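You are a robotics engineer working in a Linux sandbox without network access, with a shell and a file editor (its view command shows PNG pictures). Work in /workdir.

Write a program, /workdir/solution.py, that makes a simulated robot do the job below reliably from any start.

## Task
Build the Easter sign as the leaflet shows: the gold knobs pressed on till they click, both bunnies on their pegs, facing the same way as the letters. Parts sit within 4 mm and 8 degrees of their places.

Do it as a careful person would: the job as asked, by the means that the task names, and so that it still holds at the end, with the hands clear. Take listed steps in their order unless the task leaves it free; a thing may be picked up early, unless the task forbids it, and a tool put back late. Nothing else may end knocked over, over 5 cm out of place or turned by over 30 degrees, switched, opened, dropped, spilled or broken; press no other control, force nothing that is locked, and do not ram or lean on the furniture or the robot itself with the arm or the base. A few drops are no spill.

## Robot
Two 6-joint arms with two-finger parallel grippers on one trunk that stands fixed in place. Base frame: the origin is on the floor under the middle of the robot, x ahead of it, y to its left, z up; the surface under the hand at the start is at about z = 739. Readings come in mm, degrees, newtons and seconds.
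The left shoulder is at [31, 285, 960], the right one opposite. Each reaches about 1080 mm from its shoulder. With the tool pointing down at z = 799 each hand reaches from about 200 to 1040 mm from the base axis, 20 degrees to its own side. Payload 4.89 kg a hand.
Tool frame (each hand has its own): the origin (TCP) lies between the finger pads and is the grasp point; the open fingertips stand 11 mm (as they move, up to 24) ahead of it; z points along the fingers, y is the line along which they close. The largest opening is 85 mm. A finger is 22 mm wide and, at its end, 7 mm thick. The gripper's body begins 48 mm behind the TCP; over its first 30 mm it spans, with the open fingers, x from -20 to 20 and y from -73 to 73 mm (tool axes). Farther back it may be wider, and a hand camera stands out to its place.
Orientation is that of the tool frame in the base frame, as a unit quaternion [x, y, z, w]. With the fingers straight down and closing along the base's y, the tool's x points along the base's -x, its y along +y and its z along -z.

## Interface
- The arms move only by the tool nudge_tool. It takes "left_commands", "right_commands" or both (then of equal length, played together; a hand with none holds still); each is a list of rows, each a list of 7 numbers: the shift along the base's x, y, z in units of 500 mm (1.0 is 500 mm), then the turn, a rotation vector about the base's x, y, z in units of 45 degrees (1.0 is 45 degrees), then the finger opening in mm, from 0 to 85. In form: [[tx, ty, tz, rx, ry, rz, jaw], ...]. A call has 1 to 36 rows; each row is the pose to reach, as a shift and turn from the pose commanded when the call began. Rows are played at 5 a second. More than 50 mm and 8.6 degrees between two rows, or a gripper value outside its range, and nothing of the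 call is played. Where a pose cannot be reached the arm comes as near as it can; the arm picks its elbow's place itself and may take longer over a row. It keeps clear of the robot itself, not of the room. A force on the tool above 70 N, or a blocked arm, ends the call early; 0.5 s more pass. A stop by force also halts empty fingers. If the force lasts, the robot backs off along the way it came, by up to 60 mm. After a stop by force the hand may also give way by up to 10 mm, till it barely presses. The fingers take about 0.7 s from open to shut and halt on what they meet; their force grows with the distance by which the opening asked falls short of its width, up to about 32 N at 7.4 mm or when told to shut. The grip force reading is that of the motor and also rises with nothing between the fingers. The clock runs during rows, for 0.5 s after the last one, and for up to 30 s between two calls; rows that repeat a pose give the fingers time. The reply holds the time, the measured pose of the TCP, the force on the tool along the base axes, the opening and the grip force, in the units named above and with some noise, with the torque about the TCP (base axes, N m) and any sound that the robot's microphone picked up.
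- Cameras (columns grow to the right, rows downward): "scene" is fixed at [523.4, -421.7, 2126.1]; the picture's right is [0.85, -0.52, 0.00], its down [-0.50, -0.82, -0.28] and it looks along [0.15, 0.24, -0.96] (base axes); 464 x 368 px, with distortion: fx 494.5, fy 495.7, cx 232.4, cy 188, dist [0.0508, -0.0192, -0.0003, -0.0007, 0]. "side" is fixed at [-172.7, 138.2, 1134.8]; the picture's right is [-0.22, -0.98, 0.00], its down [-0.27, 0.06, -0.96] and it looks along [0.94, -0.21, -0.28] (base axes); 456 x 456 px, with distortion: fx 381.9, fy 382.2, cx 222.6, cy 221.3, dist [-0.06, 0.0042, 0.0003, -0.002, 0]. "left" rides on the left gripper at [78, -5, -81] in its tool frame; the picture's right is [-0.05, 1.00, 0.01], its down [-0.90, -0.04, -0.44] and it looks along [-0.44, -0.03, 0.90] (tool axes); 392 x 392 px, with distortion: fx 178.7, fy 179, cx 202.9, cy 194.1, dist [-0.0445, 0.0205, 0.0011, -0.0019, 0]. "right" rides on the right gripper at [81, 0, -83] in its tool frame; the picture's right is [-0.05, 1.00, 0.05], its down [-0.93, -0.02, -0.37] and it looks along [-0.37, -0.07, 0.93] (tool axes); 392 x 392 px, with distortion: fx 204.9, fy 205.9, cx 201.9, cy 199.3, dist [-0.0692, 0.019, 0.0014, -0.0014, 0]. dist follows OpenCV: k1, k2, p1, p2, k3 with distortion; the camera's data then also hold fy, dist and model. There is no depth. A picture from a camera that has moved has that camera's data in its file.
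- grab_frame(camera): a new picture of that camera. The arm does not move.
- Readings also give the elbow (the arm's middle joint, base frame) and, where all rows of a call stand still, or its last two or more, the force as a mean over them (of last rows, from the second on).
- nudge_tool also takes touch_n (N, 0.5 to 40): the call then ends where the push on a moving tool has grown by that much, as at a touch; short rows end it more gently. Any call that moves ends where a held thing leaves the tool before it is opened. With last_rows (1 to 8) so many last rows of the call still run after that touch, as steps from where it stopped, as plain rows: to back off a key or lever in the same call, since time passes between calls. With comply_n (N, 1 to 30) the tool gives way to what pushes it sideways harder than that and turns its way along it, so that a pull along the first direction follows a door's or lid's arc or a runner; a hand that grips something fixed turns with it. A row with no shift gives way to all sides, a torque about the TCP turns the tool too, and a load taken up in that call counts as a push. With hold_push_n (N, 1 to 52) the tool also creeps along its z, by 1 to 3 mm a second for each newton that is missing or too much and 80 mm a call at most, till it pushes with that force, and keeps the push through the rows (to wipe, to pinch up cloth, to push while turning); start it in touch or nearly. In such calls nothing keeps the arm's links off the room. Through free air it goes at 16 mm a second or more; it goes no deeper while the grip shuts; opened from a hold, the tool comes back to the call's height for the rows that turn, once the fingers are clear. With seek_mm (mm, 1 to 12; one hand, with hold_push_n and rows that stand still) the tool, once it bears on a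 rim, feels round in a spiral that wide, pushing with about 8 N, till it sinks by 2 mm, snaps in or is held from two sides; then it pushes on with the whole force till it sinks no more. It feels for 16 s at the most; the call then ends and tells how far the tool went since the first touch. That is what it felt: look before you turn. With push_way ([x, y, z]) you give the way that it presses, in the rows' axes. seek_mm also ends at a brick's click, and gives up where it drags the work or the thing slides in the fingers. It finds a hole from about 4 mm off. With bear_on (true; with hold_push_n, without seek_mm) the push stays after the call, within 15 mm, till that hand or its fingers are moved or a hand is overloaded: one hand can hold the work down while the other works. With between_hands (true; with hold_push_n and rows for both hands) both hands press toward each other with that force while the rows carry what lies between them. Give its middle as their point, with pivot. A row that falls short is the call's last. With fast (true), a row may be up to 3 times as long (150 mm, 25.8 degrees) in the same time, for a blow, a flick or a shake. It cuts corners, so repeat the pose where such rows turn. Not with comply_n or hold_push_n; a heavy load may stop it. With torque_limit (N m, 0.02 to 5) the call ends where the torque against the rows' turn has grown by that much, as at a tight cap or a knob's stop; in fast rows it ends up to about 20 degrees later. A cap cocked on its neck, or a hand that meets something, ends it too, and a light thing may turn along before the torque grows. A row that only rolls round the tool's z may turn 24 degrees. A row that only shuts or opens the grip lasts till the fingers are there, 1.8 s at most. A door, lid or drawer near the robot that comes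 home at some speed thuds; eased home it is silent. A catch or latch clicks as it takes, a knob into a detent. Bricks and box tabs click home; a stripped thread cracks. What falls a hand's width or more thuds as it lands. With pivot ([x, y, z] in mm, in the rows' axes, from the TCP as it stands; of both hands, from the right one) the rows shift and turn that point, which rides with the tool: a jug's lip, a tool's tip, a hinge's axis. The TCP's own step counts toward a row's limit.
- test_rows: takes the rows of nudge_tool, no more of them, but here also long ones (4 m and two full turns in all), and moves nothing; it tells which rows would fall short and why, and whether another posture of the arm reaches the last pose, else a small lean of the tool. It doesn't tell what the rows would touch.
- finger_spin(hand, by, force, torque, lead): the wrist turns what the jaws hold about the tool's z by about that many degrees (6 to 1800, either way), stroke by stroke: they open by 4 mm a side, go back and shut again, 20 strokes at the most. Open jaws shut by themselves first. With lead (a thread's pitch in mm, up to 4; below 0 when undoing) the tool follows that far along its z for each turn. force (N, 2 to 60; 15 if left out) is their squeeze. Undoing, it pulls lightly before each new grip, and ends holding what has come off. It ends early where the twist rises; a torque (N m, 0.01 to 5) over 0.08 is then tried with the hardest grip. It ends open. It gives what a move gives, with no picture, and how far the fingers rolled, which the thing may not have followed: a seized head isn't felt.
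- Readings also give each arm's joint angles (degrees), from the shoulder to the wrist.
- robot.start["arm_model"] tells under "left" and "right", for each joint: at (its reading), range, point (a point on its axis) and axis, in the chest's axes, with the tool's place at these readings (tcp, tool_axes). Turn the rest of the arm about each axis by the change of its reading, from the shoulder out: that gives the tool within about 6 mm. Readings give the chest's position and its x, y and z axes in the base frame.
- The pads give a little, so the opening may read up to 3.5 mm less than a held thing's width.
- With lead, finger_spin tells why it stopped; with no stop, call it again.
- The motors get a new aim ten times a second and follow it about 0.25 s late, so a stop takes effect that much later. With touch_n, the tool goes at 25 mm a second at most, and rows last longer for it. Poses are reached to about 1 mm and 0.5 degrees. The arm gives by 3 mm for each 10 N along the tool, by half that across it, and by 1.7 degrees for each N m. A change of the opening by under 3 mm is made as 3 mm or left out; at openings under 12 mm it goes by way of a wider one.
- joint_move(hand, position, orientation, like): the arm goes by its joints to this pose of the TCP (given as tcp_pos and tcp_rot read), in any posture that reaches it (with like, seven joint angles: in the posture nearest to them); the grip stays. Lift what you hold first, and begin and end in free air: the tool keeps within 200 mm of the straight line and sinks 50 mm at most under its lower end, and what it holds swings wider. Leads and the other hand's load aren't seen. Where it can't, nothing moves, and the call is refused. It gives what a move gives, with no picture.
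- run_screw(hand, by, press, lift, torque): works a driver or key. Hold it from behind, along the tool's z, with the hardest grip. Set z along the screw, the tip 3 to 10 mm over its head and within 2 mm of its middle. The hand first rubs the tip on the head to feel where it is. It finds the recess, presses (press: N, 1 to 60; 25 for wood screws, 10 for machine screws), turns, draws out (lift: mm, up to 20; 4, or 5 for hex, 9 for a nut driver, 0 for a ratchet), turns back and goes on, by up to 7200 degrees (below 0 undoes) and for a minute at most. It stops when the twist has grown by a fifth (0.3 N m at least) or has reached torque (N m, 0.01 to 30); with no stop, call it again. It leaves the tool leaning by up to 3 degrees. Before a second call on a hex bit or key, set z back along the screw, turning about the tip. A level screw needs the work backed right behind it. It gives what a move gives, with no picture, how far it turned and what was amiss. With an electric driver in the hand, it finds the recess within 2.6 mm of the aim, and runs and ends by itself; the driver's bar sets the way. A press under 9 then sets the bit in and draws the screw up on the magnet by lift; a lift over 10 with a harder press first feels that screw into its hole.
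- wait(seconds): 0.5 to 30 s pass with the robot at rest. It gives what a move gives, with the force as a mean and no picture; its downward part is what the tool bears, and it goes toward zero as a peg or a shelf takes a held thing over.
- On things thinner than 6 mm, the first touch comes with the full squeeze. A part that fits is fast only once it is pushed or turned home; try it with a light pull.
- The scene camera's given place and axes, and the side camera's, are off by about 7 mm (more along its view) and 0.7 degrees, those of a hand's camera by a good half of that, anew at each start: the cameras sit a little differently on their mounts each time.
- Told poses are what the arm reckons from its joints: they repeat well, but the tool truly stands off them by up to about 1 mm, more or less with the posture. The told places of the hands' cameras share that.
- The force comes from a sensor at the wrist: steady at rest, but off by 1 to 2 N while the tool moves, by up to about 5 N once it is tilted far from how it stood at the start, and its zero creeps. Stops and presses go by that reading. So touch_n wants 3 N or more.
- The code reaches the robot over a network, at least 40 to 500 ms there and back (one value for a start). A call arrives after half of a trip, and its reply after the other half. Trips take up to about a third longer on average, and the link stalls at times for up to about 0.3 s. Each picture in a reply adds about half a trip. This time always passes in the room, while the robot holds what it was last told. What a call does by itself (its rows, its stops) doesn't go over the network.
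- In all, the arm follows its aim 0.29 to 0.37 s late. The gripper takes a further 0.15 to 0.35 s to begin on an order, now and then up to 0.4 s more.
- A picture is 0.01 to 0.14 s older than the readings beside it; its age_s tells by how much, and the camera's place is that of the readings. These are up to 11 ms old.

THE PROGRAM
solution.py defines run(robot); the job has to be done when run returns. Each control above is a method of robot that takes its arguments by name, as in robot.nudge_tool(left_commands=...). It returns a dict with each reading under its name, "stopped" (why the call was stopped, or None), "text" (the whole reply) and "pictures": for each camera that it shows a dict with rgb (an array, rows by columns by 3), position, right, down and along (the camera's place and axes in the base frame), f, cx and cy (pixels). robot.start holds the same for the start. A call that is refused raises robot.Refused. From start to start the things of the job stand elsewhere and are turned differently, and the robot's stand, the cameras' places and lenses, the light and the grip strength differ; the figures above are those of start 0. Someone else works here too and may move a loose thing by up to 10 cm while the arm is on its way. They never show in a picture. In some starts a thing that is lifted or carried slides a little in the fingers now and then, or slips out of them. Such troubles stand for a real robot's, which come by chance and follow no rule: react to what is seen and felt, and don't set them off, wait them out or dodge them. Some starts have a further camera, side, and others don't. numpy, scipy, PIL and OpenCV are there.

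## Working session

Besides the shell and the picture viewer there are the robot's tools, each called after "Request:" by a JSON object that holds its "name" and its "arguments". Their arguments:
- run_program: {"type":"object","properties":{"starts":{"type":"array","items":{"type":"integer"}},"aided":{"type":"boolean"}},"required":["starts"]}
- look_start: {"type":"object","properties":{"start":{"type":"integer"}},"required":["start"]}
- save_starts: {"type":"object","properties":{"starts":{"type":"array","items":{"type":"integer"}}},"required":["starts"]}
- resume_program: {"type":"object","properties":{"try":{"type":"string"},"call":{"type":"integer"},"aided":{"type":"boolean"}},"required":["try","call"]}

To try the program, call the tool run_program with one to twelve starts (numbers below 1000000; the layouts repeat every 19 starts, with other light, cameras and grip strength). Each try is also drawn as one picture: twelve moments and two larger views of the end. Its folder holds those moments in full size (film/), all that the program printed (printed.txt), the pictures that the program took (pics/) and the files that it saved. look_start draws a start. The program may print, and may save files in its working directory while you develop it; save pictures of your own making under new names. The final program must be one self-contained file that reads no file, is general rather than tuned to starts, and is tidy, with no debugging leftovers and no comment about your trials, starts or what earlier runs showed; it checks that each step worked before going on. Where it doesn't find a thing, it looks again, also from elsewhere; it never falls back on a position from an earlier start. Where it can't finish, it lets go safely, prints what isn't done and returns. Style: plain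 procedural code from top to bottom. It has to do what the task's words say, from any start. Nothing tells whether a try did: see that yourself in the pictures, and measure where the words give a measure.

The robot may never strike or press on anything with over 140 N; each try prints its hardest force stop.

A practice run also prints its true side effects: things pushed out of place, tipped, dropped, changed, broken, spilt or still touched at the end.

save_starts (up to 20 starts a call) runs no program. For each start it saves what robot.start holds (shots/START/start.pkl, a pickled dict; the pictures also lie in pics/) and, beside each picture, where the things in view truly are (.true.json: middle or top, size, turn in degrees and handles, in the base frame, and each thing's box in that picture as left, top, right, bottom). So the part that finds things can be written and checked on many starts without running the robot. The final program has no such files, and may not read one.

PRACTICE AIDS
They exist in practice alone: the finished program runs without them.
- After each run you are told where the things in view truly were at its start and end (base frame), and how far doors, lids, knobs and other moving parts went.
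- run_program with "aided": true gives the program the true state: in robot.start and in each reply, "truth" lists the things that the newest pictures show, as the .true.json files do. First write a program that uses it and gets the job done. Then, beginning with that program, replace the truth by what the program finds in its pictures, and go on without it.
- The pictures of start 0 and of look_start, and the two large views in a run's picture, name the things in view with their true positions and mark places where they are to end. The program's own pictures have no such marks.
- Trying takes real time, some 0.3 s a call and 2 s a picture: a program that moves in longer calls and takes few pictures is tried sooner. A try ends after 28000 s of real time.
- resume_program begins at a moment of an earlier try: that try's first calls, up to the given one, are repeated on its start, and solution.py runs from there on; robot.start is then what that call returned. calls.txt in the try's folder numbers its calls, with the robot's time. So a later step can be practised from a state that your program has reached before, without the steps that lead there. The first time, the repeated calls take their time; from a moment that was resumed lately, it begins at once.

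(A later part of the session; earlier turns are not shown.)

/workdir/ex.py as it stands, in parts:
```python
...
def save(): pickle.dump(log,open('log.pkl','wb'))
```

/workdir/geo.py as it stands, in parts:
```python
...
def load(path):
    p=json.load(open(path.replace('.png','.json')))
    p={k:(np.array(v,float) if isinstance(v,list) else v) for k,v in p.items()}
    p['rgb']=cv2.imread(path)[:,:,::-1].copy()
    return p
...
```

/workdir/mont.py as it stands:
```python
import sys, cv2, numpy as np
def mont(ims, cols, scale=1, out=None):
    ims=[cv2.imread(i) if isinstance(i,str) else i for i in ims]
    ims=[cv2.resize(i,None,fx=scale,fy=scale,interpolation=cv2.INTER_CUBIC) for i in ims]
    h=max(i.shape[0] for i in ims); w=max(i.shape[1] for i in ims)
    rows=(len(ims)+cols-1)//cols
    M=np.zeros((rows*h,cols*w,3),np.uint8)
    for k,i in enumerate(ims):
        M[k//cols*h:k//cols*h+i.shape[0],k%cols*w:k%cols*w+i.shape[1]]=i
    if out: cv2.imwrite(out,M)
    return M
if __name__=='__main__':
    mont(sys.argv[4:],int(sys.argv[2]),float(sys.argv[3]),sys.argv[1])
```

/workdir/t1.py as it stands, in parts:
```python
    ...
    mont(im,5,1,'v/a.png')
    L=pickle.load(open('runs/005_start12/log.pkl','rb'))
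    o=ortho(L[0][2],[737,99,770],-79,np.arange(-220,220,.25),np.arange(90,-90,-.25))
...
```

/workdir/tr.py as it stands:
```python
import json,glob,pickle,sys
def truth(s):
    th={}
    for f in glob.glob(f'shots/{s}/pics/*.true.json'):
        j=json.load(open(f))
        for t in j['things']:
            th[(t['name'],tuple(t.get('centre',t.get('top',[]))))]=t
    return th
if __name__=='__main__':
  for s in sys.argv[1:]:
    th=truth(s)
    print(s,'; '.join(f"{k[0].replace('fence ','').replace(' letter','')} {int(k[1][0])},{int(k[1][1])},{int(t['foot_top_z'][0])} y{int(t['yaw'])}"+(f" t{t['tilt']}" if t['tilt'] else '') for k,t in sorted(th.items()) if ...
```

View /workdir/v/a.png

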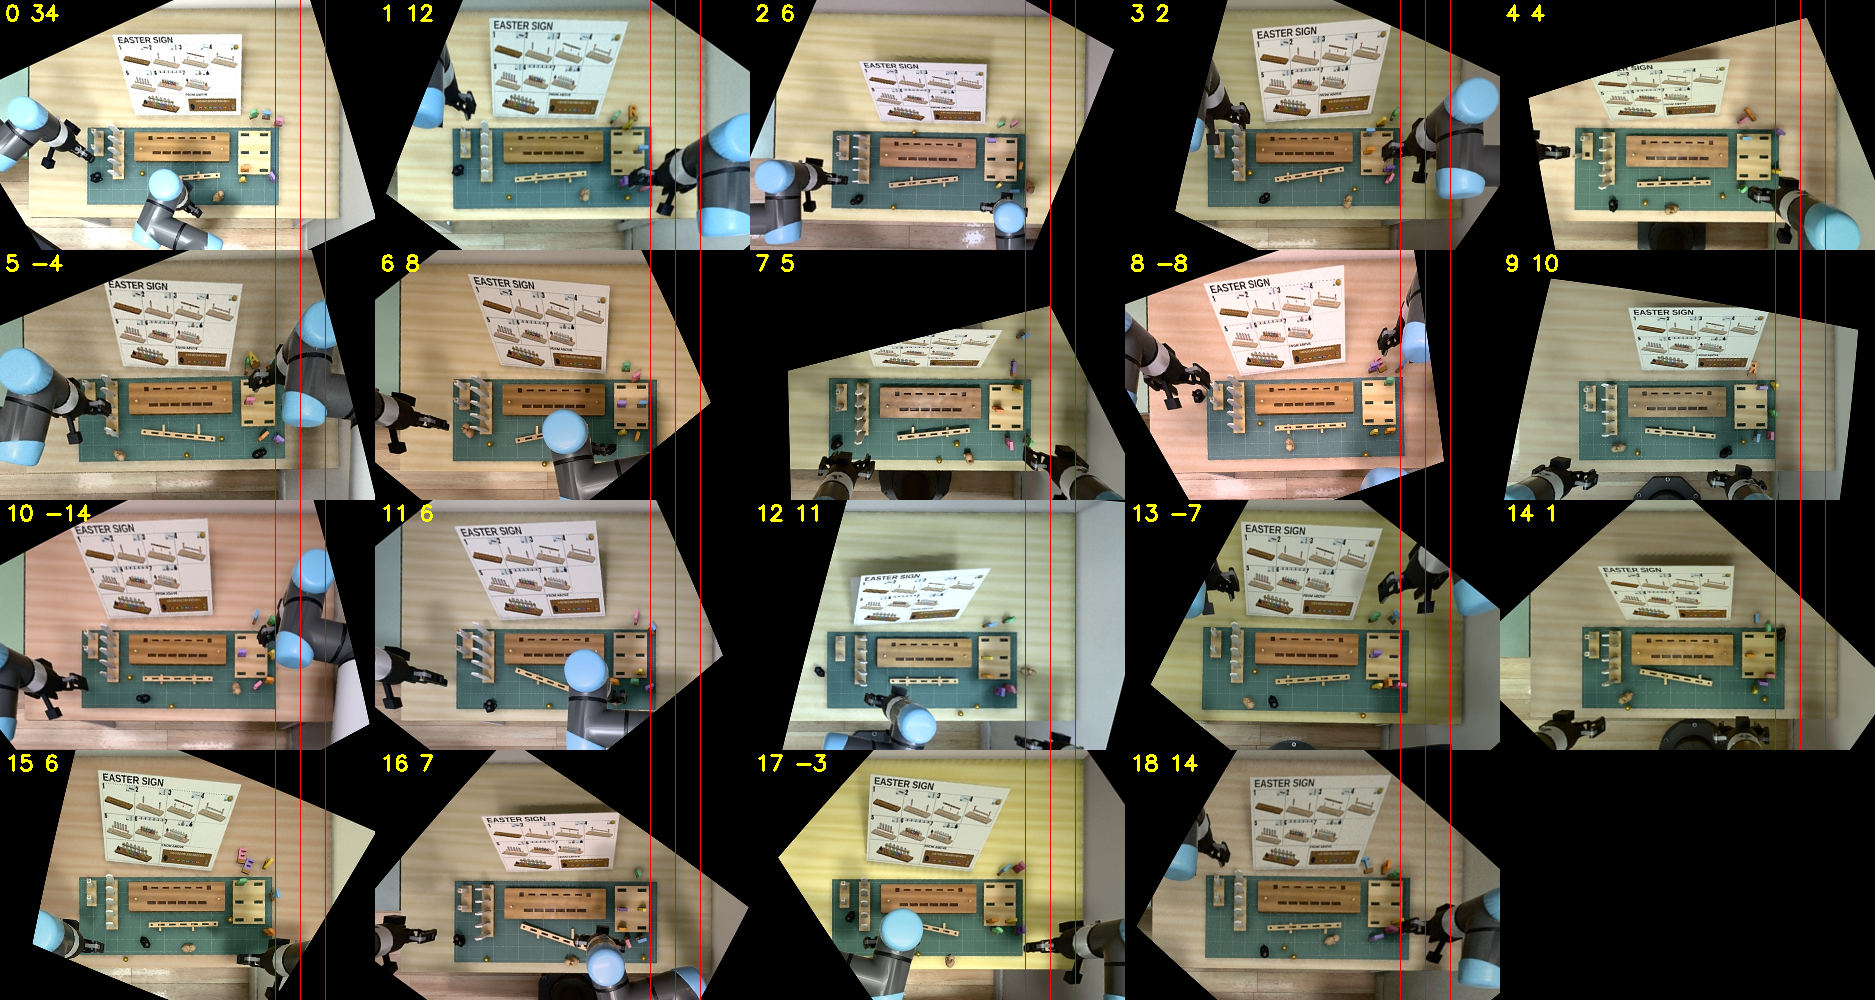

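View /workdir/v/b.png

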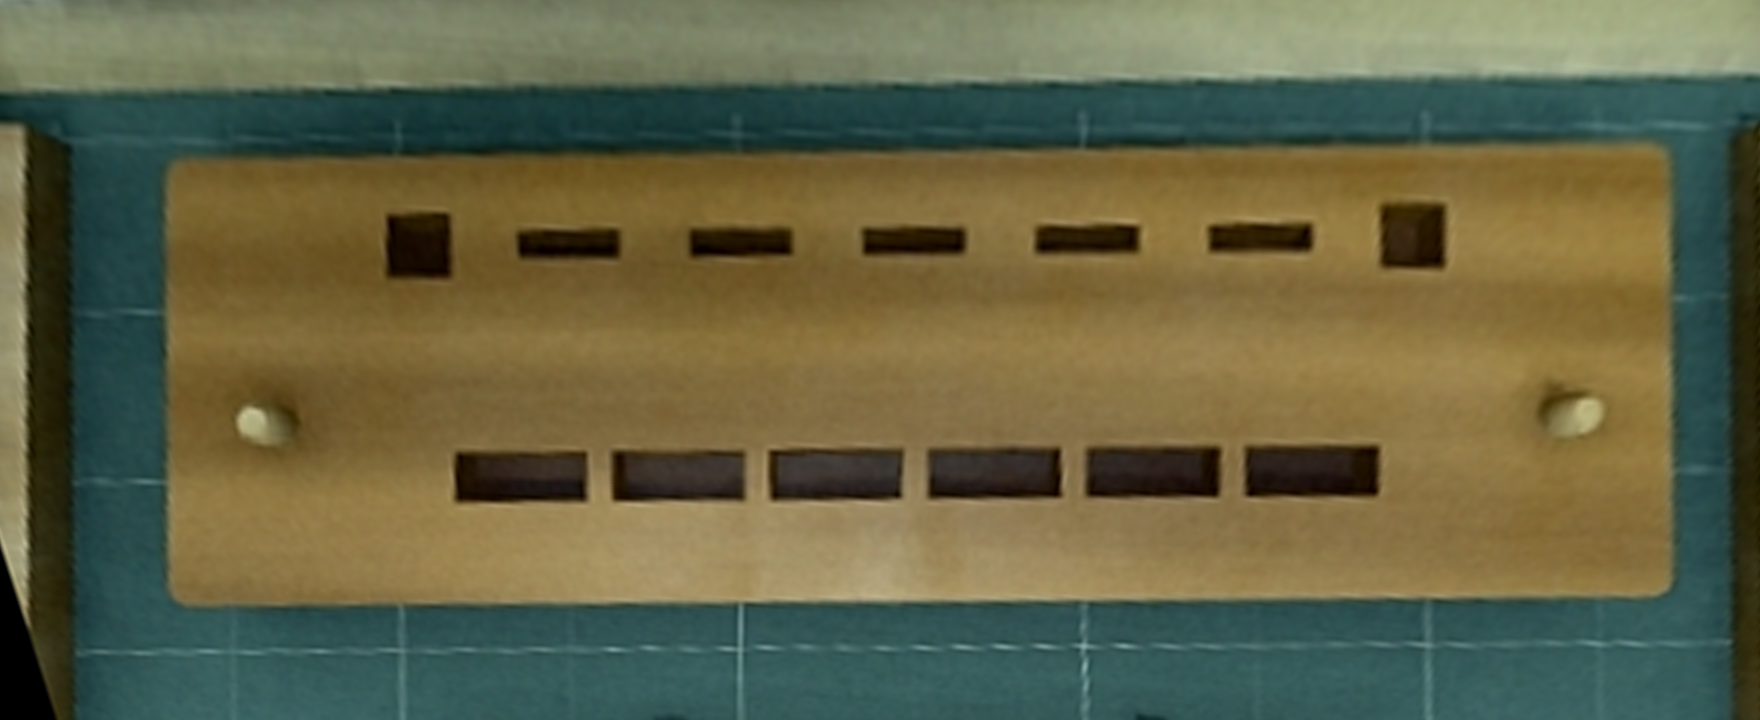

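```bash
cd /workdir; mkdir -p src; cat > src/a_geom.py <<'E'
"""Builds the Easter sign: posts, rail, knobs, pickets, letters, bunnies.

Lengths are mm and angles degrees. Poses are 4 x 4 matrices. The sign's own frame has its origin
in the middle of the base's top, x to the reader's right, y toward the leaflet and z up.
"""
import itertools

import cv2
import numpy as np
from scipy.spatial import ConvexHull
from scipy.spatial.transform import Rotation

HANDS = ("left", "right")
UP = np.array([0.0, 0.0, 1.0])


# ---------------------------------------------------------------- poses

def shift(x=0.0, y=0.0, z=0.0):
    pose = np.eye(4)
    pose[:3, 3] = x, y, z
    return pose


def turn(x=0.0, y=0.0, z=0.0):
    pose = np.eye(4)
    pose[:3, :3] = cv2.Rodrigues(np.radians([x, y, z]))[0]
    return pose


def frame(axes, origin):
    pose = shift(*origin)
    pose[:3, :3] = axes
    return pose


def twist(step):
    return shift(*step[:3]) @ turn(*step[3:6])


def inverse(pose):
    return np.linalg.inv(pose)


def carry(pose, points):
    return np.asarray(points, float) @ pose[:3, :3].T + pose[:3, 3]


def unit(vectors):
    return vectors / np.maximum(np.linalg.norm(vectors, axis=-1, keepdims=True), 1e-9)


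def difference(start, end):
    """The shift and the rotation vector, along the outer axes, that take start to end."""
    rotation = Rotation.from_matrix(end[:3, :3] @ start[:3, :3].T)
    return end[:3, 3] - start[:3, 3], rotation.as_rotvec(degrees=True)


def apart(start, end):
    return tuple(float(np.linalg.norm(part)) for part in difference(start, end))


def moved(pose, way, rotation=(0.0, 0.0, 0.0)):
    return frame(turn(*rotation)[:3, :3] @ pose[:3, :3], pose[:3, 3] + way)


def steps(start, end, stride, swing):
    way, rotation = difference(start, end)
    count = int(max(np.linalg.norm(way) / stride, np.linalg.norm(rotation) / swing)) + 1
    return [moved(start, way * k / count, rotation * k / count) for k in range(1, count + 1)]


def lean(pose):
    return float(np.degrees(np.arccos(np.clip(pose[2, 2], -1, 1))))


# ---------------------------------------------------------------- shapes, as unions of convex pieces

def box(x0, x1, y0, y1, z0, z1):
    return np.array(list(itertools.product((x0, x1), (y0, y1), (z0, z1))), float)


def stack(*levels):
    """A piece through rectangles (half width, half depth, z)."""
    return np.array([(a * x, b * y, z) for x, y, z in levels for a in (-1, 1) for b in (-1, 1)], float)


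def circle(x, y, radius, z, count=16):
    angles = np.arange(count) * 2 * np.pi / count
    return np.c_[x + radius * np.cos(angles), y + radius * np.sin(angles), np.full(count, float(z))]


def rectangle(x, y, width, depth, z):
    return np.array([(x + a * width / 2, y + b * depth / 2, z) for a, b in ((-1, -1), (1, -1), (1, 1), (-1, 1))])


def egg(middle, radii, rotation=(0.0, 0.0, 0.0), count=120):
    k = np.arange(count) + 0.5
    z = 1 - 2 * k / count
    ball = np.c_[np.sqrt(1 - z * z) * np.cos(2.39996 * k), np.sqrt(1 - z * z) * np.sin(2.39996 * k), z]
    return carry(shift(*middle) @ turn(*rotation), ball * radii * (1 + 1.4 / count))


def depth_inside(shape, points):
    """How deep each point lies in each piece; below zero outside."""
    heights = points @ shape["planes"][:, :3].T + shape["planes"][:, 3]
    return -np.maximum.reduceat(heights, shape["first"], axis=1)


def make_shape(pieces, rims=(), spacing=2.0, trim=()):
    """Pieces, their face planes, and points along all edges with the normals of the faces that meet there.

    Rims are the outlines of holes in faces that look up. Pieces listed in trim have a colour of their own.
    """
    planes, samples = [], []

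    def sample(a, b, left, right, owner):
        length = np.linalg.norm(b - a)
        count = max(1, int(length / spacing))
        for k in range(count):
            samples.append(np.r_[a + (b - a) * (k + 1) / (count + 1), (b - a) / length, left, right,
                                 owner, length / count])

    for owner, corners in enumerate(pieces):
        hull = ConvexHull(corners)
        planes.append(np.unique(hull.equations.round(5), axis=0))
        for face, (simplex, beside) in enumerate(zip(hull.simplices, hull.neighbors)):
            for k, other in enumerate(beside):
                left, right = hull.equations[face, :3], hull.equations[other, :3]
                if other > face and left @ right < 0.99999:
                    sample(corners[simplex[k - 1]], corners[simplex[k - 2]], left, right, owner)
    for rim in rims:
        for a, b in zip(rim, np.roll(rim, -1, axis=0)):
            sample(a, b, UP, UP, -1)
    shape = {"pieces": list(pieces), "trim": tuple(trim), "planes": np.vstack(planes),
             "first": np.cumsum([0] + [len(p) for p in planes[:-1]])}
    corners = np.vstack(pieces)
    shape["corners"] = corners[ConvexHull(corners).vertices]
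    shape["middle"] = (corners.min(0) + corners.max(0)) / 2
    shape["radius"] = np.linalg.norm(corners - shape["middle"], axis=1).max()
    samples = np.array(samples)
    points, left, right = samples[:, :3], samples[:, 6:9], samples[:, 9:12]
    is_trim = np.isin(np.arange(len(pieces)), trim)
    same_paint = is_trim[samples[:, 12].astype(int)][:, None] == is_trim
    buried = depth_inside(shape, points).max(1) > 0.3
    for a, b in ((left, right), (right, left)):
        beyond = points + 0.2 * unit(a - b * (a * b).sum(1, keepdims=True)) - 0.04 * b
        flush = (depth_inside(shape, beyond) > 0) & same_paint & (samples[:, 12:13] != np.arange(len(pieces)))
        buried |= flush.any(1)
    samples = samples[~buried | (samples[:, 12] < 0)]
    shape.update(points=samples[:, :3], along=samples[:, 3:6], left=samples[:, 6:9], right=samples[:, 9:12],
                 owner=samples[:, 12].astype(int), length=samples[:, 13])
    return shape


def blocked(shape, starts, ways):
    """Which of the segments from starts along ways pass through the shape."""
    normals = shape["planes"][:, :3].T
    height = starts @ normals + shape["planes"][:, 3] + 0.12
    rate = ways @ normals
    rate[np.abs(rate) < 1e-9] = 1e-9
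    cut = -height / rate
    enter = np.maximum.reduceat(np.where(rate < 0, cut, 0.0), shape["first"], axis=1)
    leave = np.minimum.reduceat(np.where(rate > 0, cut, 1.0), shape["first"], axis=1)
    return (np.maximum(enter, 0) < np.minimum(leave, 1)).any(1)
E
cat > eng0.py <<'E'
exec(open('/workdir/src/a_geom.py').read())
def project(view, pts):
    z=np.maximum(pts[...,2],1.0)
    x=np.clip(pts[...,0]/z,-1.6,1.6);y=np.clip(pts[...,1]/z,-1.6,1.6);r=x*x+y*y;k1,k2,p1,p2,k3=view['dist']
    g=1+r*(k1+r*(k2+r*k3))
    return np.stack([view['f']*(x*g+2*p1*x*y+p2*(r+2*x*x))+view['cx'],view['fy']*(y*g+p1*(r+2*y*y)+2*p2*x*y)+view['cy']],-1)
def sample(img,uv): return cv2.remap(img,uv.astype('f4'),None,cv2.INTER_CUBIC,borderMode=cv2.BORDER_REPLICATE)
MIX=np.array([[.35,.35,.35],[1,-1,0],[.55,.55,-1.1]],'f4')
def mkview(p,hand=None,eye=None,jaw=85):
    v=dict(p);v['told']=frame(Rotation.from_matrix(np.c_[p['right'],p['down'],p['along']]).as_matrix(),p['position'])
    v['img']=cv2.GaussianBlur(p['rgb'].astype('f4'),(0,0),.6)@MIX.T
    v['hand']=hand;v['jaw']=jaw
    if eye is not None: v['tool']=v['told']@inverse(eye)
    return v
def seen(shape,pose,view):
    to=inverse(pose)[:3,3]-shape['points'];u=unit(to)
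    a=(u*shape['left']).sum(1);b=(u*shape['right']).sum(1)
    sharp=((shape['left']*shape['right']).sum(1)<.6)|(shape['owner']<0)
    i=np.flatnonzero((a*b<0)|(sharp&(np.minimum(a,b)>.25)))
    c=carry(pose,shape['points'][i]);uv=project(view,c)
    h,w=view['img'].shape[:2]
    ok=(c[:,2]>20)&(uv.min(1)>5)&(uv[:,0]<w-6)&(uv[:,1]<h-6)
    i=i[ok]
    if len(i): i=i[~blocked(shape,shape['points'][i],to[i])]
    return i
def match(shape,pose,view,reach,mask=None):
    i=seen(shape,pose,view)
    uv=project(view,carry(pose,shape['points'][i]))
    if mask is not None:
        k=mask[uv[:,1].astype(int),uv[:,0].astype(int)]==0;i=i[k];uv=uv[k]
    if not len(i): return i,uv,uv,np.zeros(0),np.zeros(0)
    t=project(view,carry(pose,shape['points'][i]+shape['along'][i]*shape['length'][i,None]))-uv
    span=np.minimum(np.linalg.norm(t,axis=1),4)/3;t=unit(t);n=np.c_[-t[:,1],t[:,0]]
    d=np.arange(-np.ceil(2*reach+2),np.ceil(2*reach+2)+.1,.5)
    P=uv[:,None]+d[:,None]*n[:,None]
    A,B,C=(sample(view['img'],P+s*t[:,None]) for s in(-1,0,1))
    prof=(A+B+C)/3
    g=np.linalg.norm(prof[:,2:]-prof[:,:-2],axis=2);gt=np.linalg.norm(C-A,axis=2)[:,2:-2]/2
    m=g[:,1:-1];d=d[2:-2]
    q=m*m/(m*m+16+2*gt*gt)
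    merit=q*np.sqrt(m)*np.exp(-.5*(d/reach)**2)*((m>=g[:,:-2])&(m>g[:,2:]))
    k=merit.argmax(1);r=np.arange(len(k))
    l,c,rr=g[r,k],g[r,k+1],g[r,k+2]
    off=d[k]+.25*np.clip((rr-l)/np.maximum(2*c-l-rr,1e-6),-1,1)
    return i,uv+off[:,None]*n,n,span*q[r,k]*(merit[r,k]>0),off
def solve(terms,x,sig,reaches=(4,3,2,1.5,1,1,1),log=False):
    """terms: (shapefn, posefn, view, mask); shapefn(x) has to keep the order of its points"""
    x=np.array(x,float);x0=x.copy();sig=np.array(sig,float);free=np.flatnonzero(sig>0)
    for reach in reaches:
        H=np.diag(1/sig[free]**2);g=(x0-x)[free]/sig[free]**2;rs=[]
        xs=[x]+[x+np.eye(len(x))[k]*1e-3*min(sig[k],1) for k in free];cache={}
        for sf,pf,v,mask in terms:
            if sf not in cache: cache[sf]=sf(xs)
            sh,pts=cache[sf]
            i,goal,n,w,off=match(sh,pf(x),v,reach,mask)
            if len(i)<3: continue
            F=np.array([(project(v,carry(pf(y),p[i]))*n).sum(1) for y,p in zip(xs,pts)])
            J=((F[1:]-F[0])/(1e-3*np.minimum(sig[free],1))[:,None]).T
            w=w/(1+(off/(.6*reach))**2)/.5**2
            H+=J.T@(J*w[:,None]);g+=J.T@(w*off);rs.append(np.median(np.abs(off)))
        x[free]+=np.linalg.solve(H,g)
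    if log: print('res',np.round(rs,2))
    return x
def fixed(sh): return lambda xs:(sh,[sh['points']]*len(xs))
def flex(build,**kw):
    """build(x)->(pieces,rims); points follow their edge's ends"""
    def f(xs):
        pieces,rims=build(xs[0]);sh=make_shape(pieces,rims,**kw)
        V=np.vstack(list(pieces)+list(rims));own=np.concatenate([[k]*len(p) for k,p in enumerate(pieces)]+[[-1]*len(r) for r in rims])
        D=V[None]-sh['points'][:,None];s=(D*sh['along'][:,None]).sum(2);on=((D*D).sum(2)-s*s<1e-6)&(own==sh['owner'][:,None])
        a=np.where(on&(s>0),s,1e9).argmin(1);b=np.where(on&(s<0),-s,1e9).argmin(1);r=np.arange(len(a))
        t=(s[r,a]/(s[r,a]-s[r,b]))[:,None];out=[]
        for x in xs:
            p,q=build(x);W=np.vstack(list(p)+list(q));out.append(W[a]*(1-t)+W[b]*t)
        return sh,out
    return f
def overlay(view,items,zoom=4,crop=None,flip=True,size=None):
    pts=[project(view,carry(T,sh['points'][seen(sh,T,view)])) for sh,T in items]
    if crop is None: x0,y0,x1,y1=0,0,view['rgb'].shape[1],view['rgb'].shape[0]
    else:
        P=project(view,carry(items[0][1],items[0][0]['corners'])).clip(0,391);c=(P.min(0)+P.max(0))/2;r=np.ptp(P,axis=0).max()/2+crop
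        x0,y0,x1,y1=c[0]-r,c[1]-r,c[0]+r,c[1]+r
    if size: zoom=size/(x1-x0)
    M=np.array([[zoom,0,-x0*zoom],[0,zoom,-y0*zoom]],float)
    im=cv2.warpAffine(view['rgb'][:,:,::-1],M,(int(round((x1-x0)*zoom)),int(round((y1-y0)*zoom))),flags=cv2.INTER_CUBIC)
    for k,P in enumerate(pts):
        for p in P: cv2.circle(im,tuple(np.round((p-[x0,y0])*zoom*8).astype(int)),7,[(0,0,255),(255,0,255),(255,255,0)][k%3],-1,cv2.LINE_AA,3)
    return im[::-1,::-1].copy() if flip else im
def loadlog(path):
    import pickle
    L=pickle.load(open(path,'rb'));eye={}
    for h in HANDS:
        E=[inverse(frame(Rotation.from_quat(r[h+'_tcp_rot']).as_matrix(),r[h+'_tcp_pos']))@mkview(p)['told'] for t,c,p,r,_ in L if c==h]
        if E:
            E=np.array(E);eye[h]=frame(Rotation.from_matrix(E[:,:3,:3]).mean().as_matrix(),np.median(E[:,:3,3],0))
            print(h,'eye spread',E[:,:3,3].std(0).round(2),np.std([difference(eye[h],e)[1] for e in E],0).round(3))
    V=[]
    for t,c,p,r,tr in L:
        v=mkview(p,c,eye.get(c),r.get(c+'_finger_gap'));v['tag']=t;v['r']=r;v['truth']=tr;V.append(v)
    return V,eye
np.set_printoptions(precision=2,suppress=True,linewidth=200)
E
python3 -c "
from tr import truth
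print([[t['size'][0] for k,t in truth(s).items() if 'rail' in k[0]][0] for s in range(19)])
import numpy as np
S=[{k[0].split()[1]:t['size'] for k,t in truth(s).items()} for s in range(19)]
for n in S[0]:
    a=np.array([s[n] for s in S]);r=np.array([s['rail'][0] for s in S])[:,None]/276
    print(n,((a-.5)/r).max(0).round(2),((a+.5)/r).min(0).round(2))
"
cat > t2.py <<'E'
from eng0 import *
from mont import mont
V,eye=loadlog('runs/005_start12/log.pkl')
def base(x):
    L,W,px,py,pw,kp,kw,kd,lp,ly,lw,ld,th=x[18:31]
    rims=[rectangle(s*px,py,pw,pw,0) for s in(-1,1)]+[rectangle(k*kp,py,kw,kd,0) for k in range(-2,3)]+[rectangle((k-2.5)*lp,ly,lw,ld,0) for k in range(6)]
    return [box(-L/2,L/2,-W/2,W/2,-th,0)],rims
B0=shift(737,99,770)@turn(z=-79)@shift(10,-3.5)@turn(z=.4)
x=np.r_[np.zeros(18),376,112,124,34,15.5,43.2,25.3,7,39.4,-24.5,33,12.5,20]
sf=flex(base,spacing=3)
def dark(v): return cv2.dilate(cv2.morphologyEx((v['rgb'].max(2)<45).astype('u1'),cv2.MORPH_OPEN,np.ones((11,11))),np.ones((21,21)))
def term(v):
    k=6+6*HANDS.index(v['hand'])
    return (sf,lambda x:inverse(v['tool']@eye[v['hand']]@twist(x[k:k+6]))@B0@twist(x[:6]),v,dark(v))
T=[term(v) for v in V if v['tag']=='base']
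x=solve([T[0],T[8]],x,np.r_[[10]*3,0,0,2,[4]*3,[.4]*3,[4]*3,[.4]*3,[0]*13],(6,5,4,3,2,2),log=True)
x=solve(T,x,np.r_[[10]*3,0,0,2,[4]*3,[.4]*3,[4]*3,[.4]*3,[0]*13],(6,6,5,5,4,4,3,2,2),log=True);print(x)
x=solve(T,x,np.r_[[10]*3,0,0,2,[4]*3,[.4]*3,[4]*3,[.4]*3,[3]*13],log=True);print(x)
for h in HANDS:
    y=solve([t for t in T if t[2]['hand']==h],x,np.r_[[10]*3,1,1,2,[4]*3,[.4]*3,[4]*3,[.4]*3,[3]*13],(2,1.5,1,1,1),log=True);print(h,y)
    for t in T:
        if t[2]['hand']==h: print('  ',solve([t],y,np.r_[[10]*3,0,0,2,[0]*25],(2,1,1))[:6]-y[:6])
    np.save(f'cal_{h}.npy',y)
mont([overlay(t[2],[(sf([x])[0],t[1](x))],2.2) for t in (T[0],T[16])],2,1,'v/a.png')
E
time python3 t2.py
```

```text
[271.0, 282.0, 275.0, 270.0, 280.0, 289.0, 288.0, 282.0, 276.0, 273.0, 276.0, 281.0, 269.0, 287.0, 290.0, 270.0, 286.0, 268.0, 289.0]
post [15.17 15.17 82.7 ] [15.22 15.22 82.8 ]
rail [275.52  18.98   7.58] [276.48  19.05   7.64]
picket [ 24.61   5.66 112.35] [ 24.77   6.19 112.43]
letter [32.33 11.34 58.65] [32.44 11.5  58.53]
bunny [54.72 34.74 56.13] [54.89 34.74 56.26]
left eye spread [0.12 0.22 0.11] [0.03 0.05 0.04]
right eye spread [0.16 0.16 0.19] [0.04 0.06 0.04]
res [0.17 0.15]
res [0.15 0.14 0.14 0.19 0.16 0.16 0.18 0.73 0.18 0.17 0.29 0.46 0.14 0.3  0.19 0.54 0.44 0.4  0.47]
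[ -2.46   0.04   5.11   0.     0.     0.13  -1.43   1.48  -2.92  -0.14   0.53   0.09  -1.18  -4.35  -5.77  -0.11   0.24  -0.01 376.   112.   124.    34.    15.5   43.2   25.3    7.    39.4  -24.5
  33.    12.5   20.  ]
res [0.06 0.07 0.08 0.13 0.09 0.12 0.12 0.09 0.08 0.08 0.13 0.28 0.06 0.12 0.11 0.08 0.06 0.14 0.12]
[ -2.5    0.09   4.95   0.     0.     0.13  -1.26   1.69  -0.84   0.05   0.5    0.07  -1.24  -4.18  -3.77   0.04   0.24  -0.01 370.71 111.08 122.4   33.34  15.84  42.66  25.3    6.69  38.94 -24.12
  32.82  12.38  21.08]
res [0.07 0.06 0.07 0.07 0.06 0.08 0.08 0.08]
left [ -2.6    0.05   5.41  -0.04   0.     0.03  -1.19   1.78  -1.33   0.04   0.47   0.15  -1.24  -4.18  -3.77   0.04   0.24  -0.01 370.86 111.15 122.41  33.33  15.79  42.66  25.29   6.66  38.94 -24.14
  32.82  12.41  21.1 ]
   [ 0.03 -0.09 -0.01  0.    0.    0.04]
   [ 0.03 -0.02 -0.05  0.    0.   -0.05]
   [ 0.12  0.04  0.14  0.    0.   -0.01]
   [ 0.03  0.05 -0.11  0.    0.   -0.01]
   [ 0.12 -0.05  0.06  0.    0.    0.  ]
   [-0.22  0.07  0.03  0.    0.   -0.01]
   [-0.1   0.01 -0.03  0.    0.    0.01]
   [ 0.04 -0.02  0.02  0.    0.    0.01]
res [0.08 0.06 0.08 0.1  0.09 0.09 0.06 0.06 0.05 0.16 0.1 ]
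right [ -2.57   0.12   3.89   0.04  -0.03   0.12  -1.26   1.69  -0.84   0.05   0.5    0.07  -1.05  -4.68  -2.81   0.02   0.21  -0.01 370.7  111.05 122.38  33.35  15.85  42.65  25.3    6.7   38.95 -24.1
  32.81  12.37  21.12]
   [0.07 0.03 0.13 0.   0.   0.01]
   [ 0.09 -0.05 -0.03  0.    0.   -0.03]
   [-0.23  0.03 -0.02  0.    0.   -0.01]
   [-0.07 -0.03 -0.09  0.    0.    0.04]
   [-0.07 -0.11  0.16  0.    0.    0.01]
   [-0.05  0.36 -0.44  0.    0.   -0.04]
   [ 0.09  0.02  0.01  0.    0.   -0.01]
   [ 0.01 -0.07 -0.02  0.    0.    0.03]
   [ 0.02 -0.   -0.05  0.    0.   -0.  ]
   [-0.11  0.07  0.12  0.    0.    0.  ]
   [ 0.04 -0.11 -0.    0.    0.   -0.03]
real	0m4.357s
user	0m4.295s
sys	0m0.236s
```

```bash
cd /workdir; cat > t3.py <<'E'
from eng0 import *
from mont import mont
V,eye=loadlog('runs/005_start12/log.pkl')
for h in HANDS:
    y=np.load(f'cal_{h}.npy');k=6+6*HANDS.index(h);eye[h]=eye[h]@twist(y[k:k+6])
for v in V:
    if v['hand'] in HANDS: v['cam']=v['tool']@eye[v['hand']]
S=.927;SC=np.diag([S,S,S,1])
def rect(v,T,xs,zs,zoom,grid=5):
    X,Z=np.meshgrid(np.arange(xs[0],xs[1],1/zoom),np.arange(zs[1],zs[0],-1/zoom))
    im=sample(v['rgb'],project(v,carry(inverse(v['cam'])@T,np.stack([X,0*X,Z],-1))))[:,:,::-1].copy()
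    im=(255*(im/255.)**.7).astype('u1')
    for x in range(-400,400,grid):
        for z in range(-400,400,grid):
            if xs[0]<=x<=xs[1] and zs[0]<=z<=zs[1]: cv2.circle(im,(int((x-xs[0])*zoom),int((zs[1]-z)*zoom)),2 if x%(grid*2)==0 and z%(grid*2)==0 else 1,(0,0,255) if x==0 or z==0 else (255,255,0),-1)
    return im
if __name__=='__main__':
    J=[v for v in V if v['tag']=='jaw']
    g=lambda v:(255*(v['rgb'][::-1,::-1,::-1][:190]/255.)**.5).astype('u1')
    mont([g(v) for v in J],2,2.2,'v/a.png')
    by=lambda t:[v for v in V if v['tag']==t]
    im=[]
    for t,P,yaw in(('pink',(666,-261,751),-141),('orange',(698,-167,751),-79),('yellow',(766,-153,751),-78),('blue',(895,-138,743.5),-56),('green',(931,-211,743.5),-42)):
        T=shift(*P)@turn(z=yaw)@SC@shift(0,-5.5,0)
        v=max(by(t),key=lambda v:-unit(v['cam'][:3,3]-P)@T[:3,1])
        im.append(rect(v,T,(-22,22),(-6,70),8))
    mont(im,5,1,'v/b.png')
E
python3 t3.py
```

```text
left eye spread [0.12 0.22 0.11] [0.03 0.05 0.04]
right eye spread [0.16 0.16 0.19] [0.04 0.06 0.04]
```

View /workdir/v/a.png

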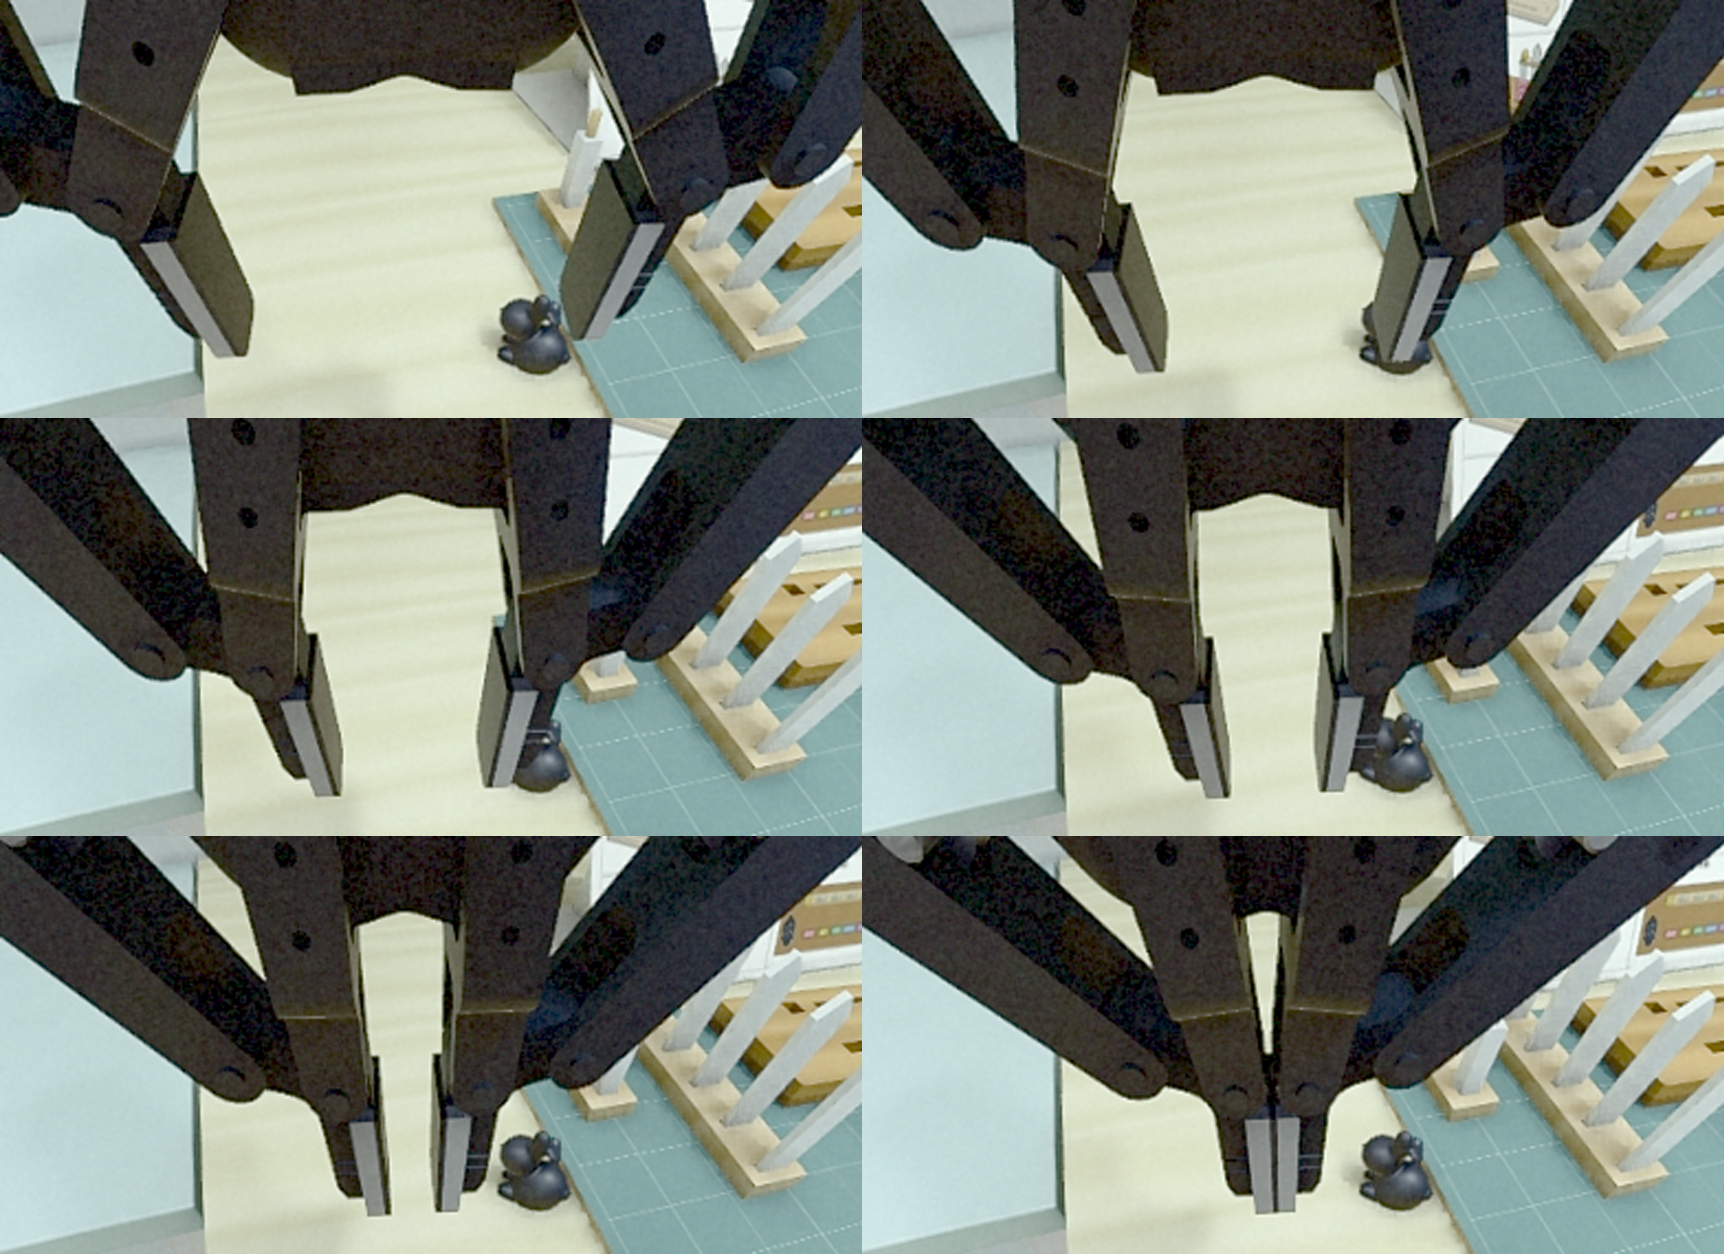

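View /workdir/v/b.png

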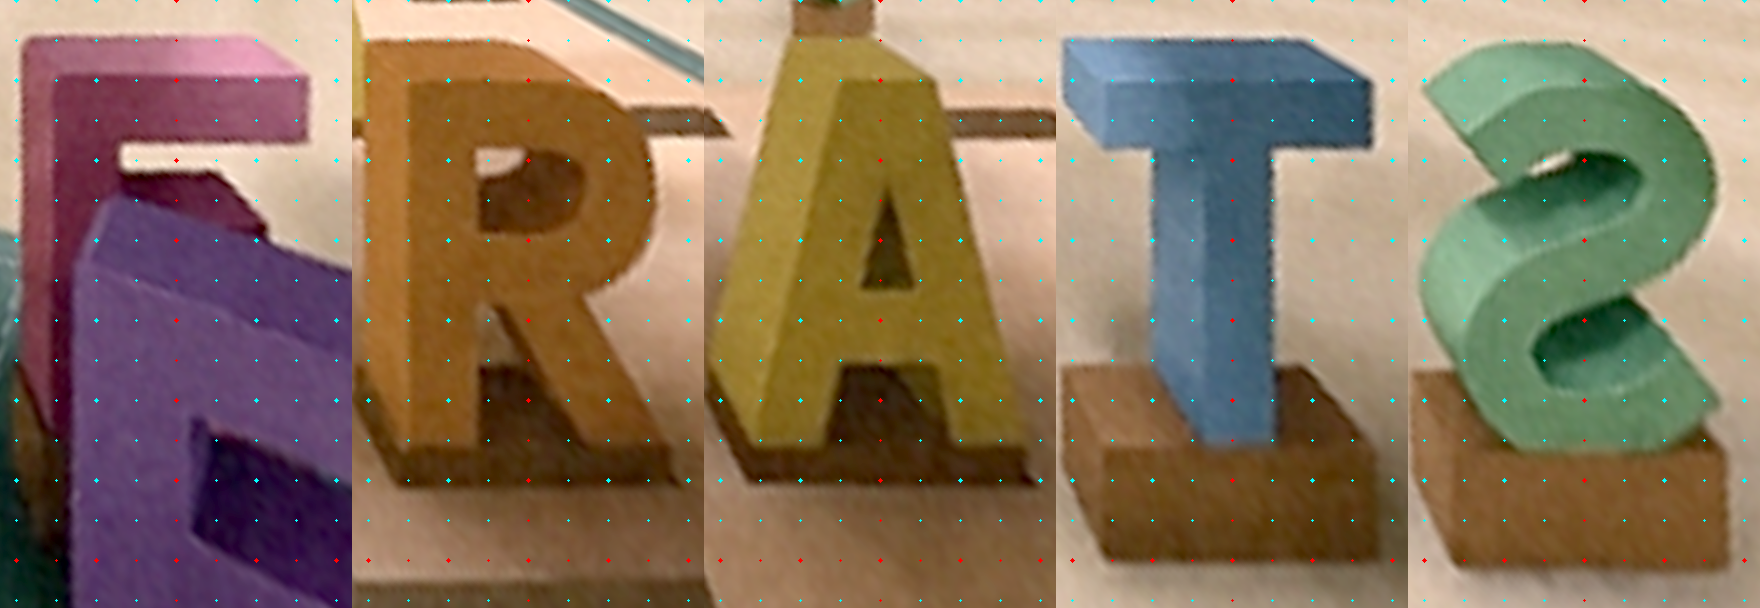

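```bash
cd /workdir; cat > t4.py <<'E'
from t3 import *
by=lambda t:[v for v in V if v['tag']==t]
y=np.load('cal_left.npy');B=shift(737,99,770)@turn(z=-79)@shift(10,-3.5)@turn(z=.4)@twist(y[:6])
print(B)
flat=turn(x=-90)
im=[rect(by('rail')[1],B@SC@shift(0,0,-6.5)@flat,(-160,160),(-165,-85),5),rect(by('picket')[1],B@SC@shift(0,0,-10)@flat,(-420,-100),(-150,70),2.5,10),rect(V[28],B@SC@shift(0,0,-18)@flat,(150,470),(-150,70),2.5,10)]
cv2.imwrite('v/a.png',np.vstack([im[0],np.hstack(im[1:])]))
im=[]
for t,P in(('beige',(745,-333,771)),('black',(579,478,771))):
    for v in by(t):
        im.append(overlay(v,[(make_shape([box(-.1,.1,-.1,.1,-.1,.1)]),inverse(v['cam'])@shift(*P))],crop=48,size=270))
        if t=='black': im[-1]=(255*(im[-1]/255.)**.5).astype('u1')
mont(im,7,1,'v/b.png')
E
python3 t4.py
```

```text
left eye spread [0.12 0.22 0.11] [0.03 0.05 0.04]
right eye spread [0.16 0.16 0.19] [0.04 0.06 0.04]
[[  0.2    0.98   0.   735.01]
 [ -0.98   0.2    0.    91.07]
 [ -0.    -0.     1.   775.41]
 [  0.     0.     0.     1.  ]]
```

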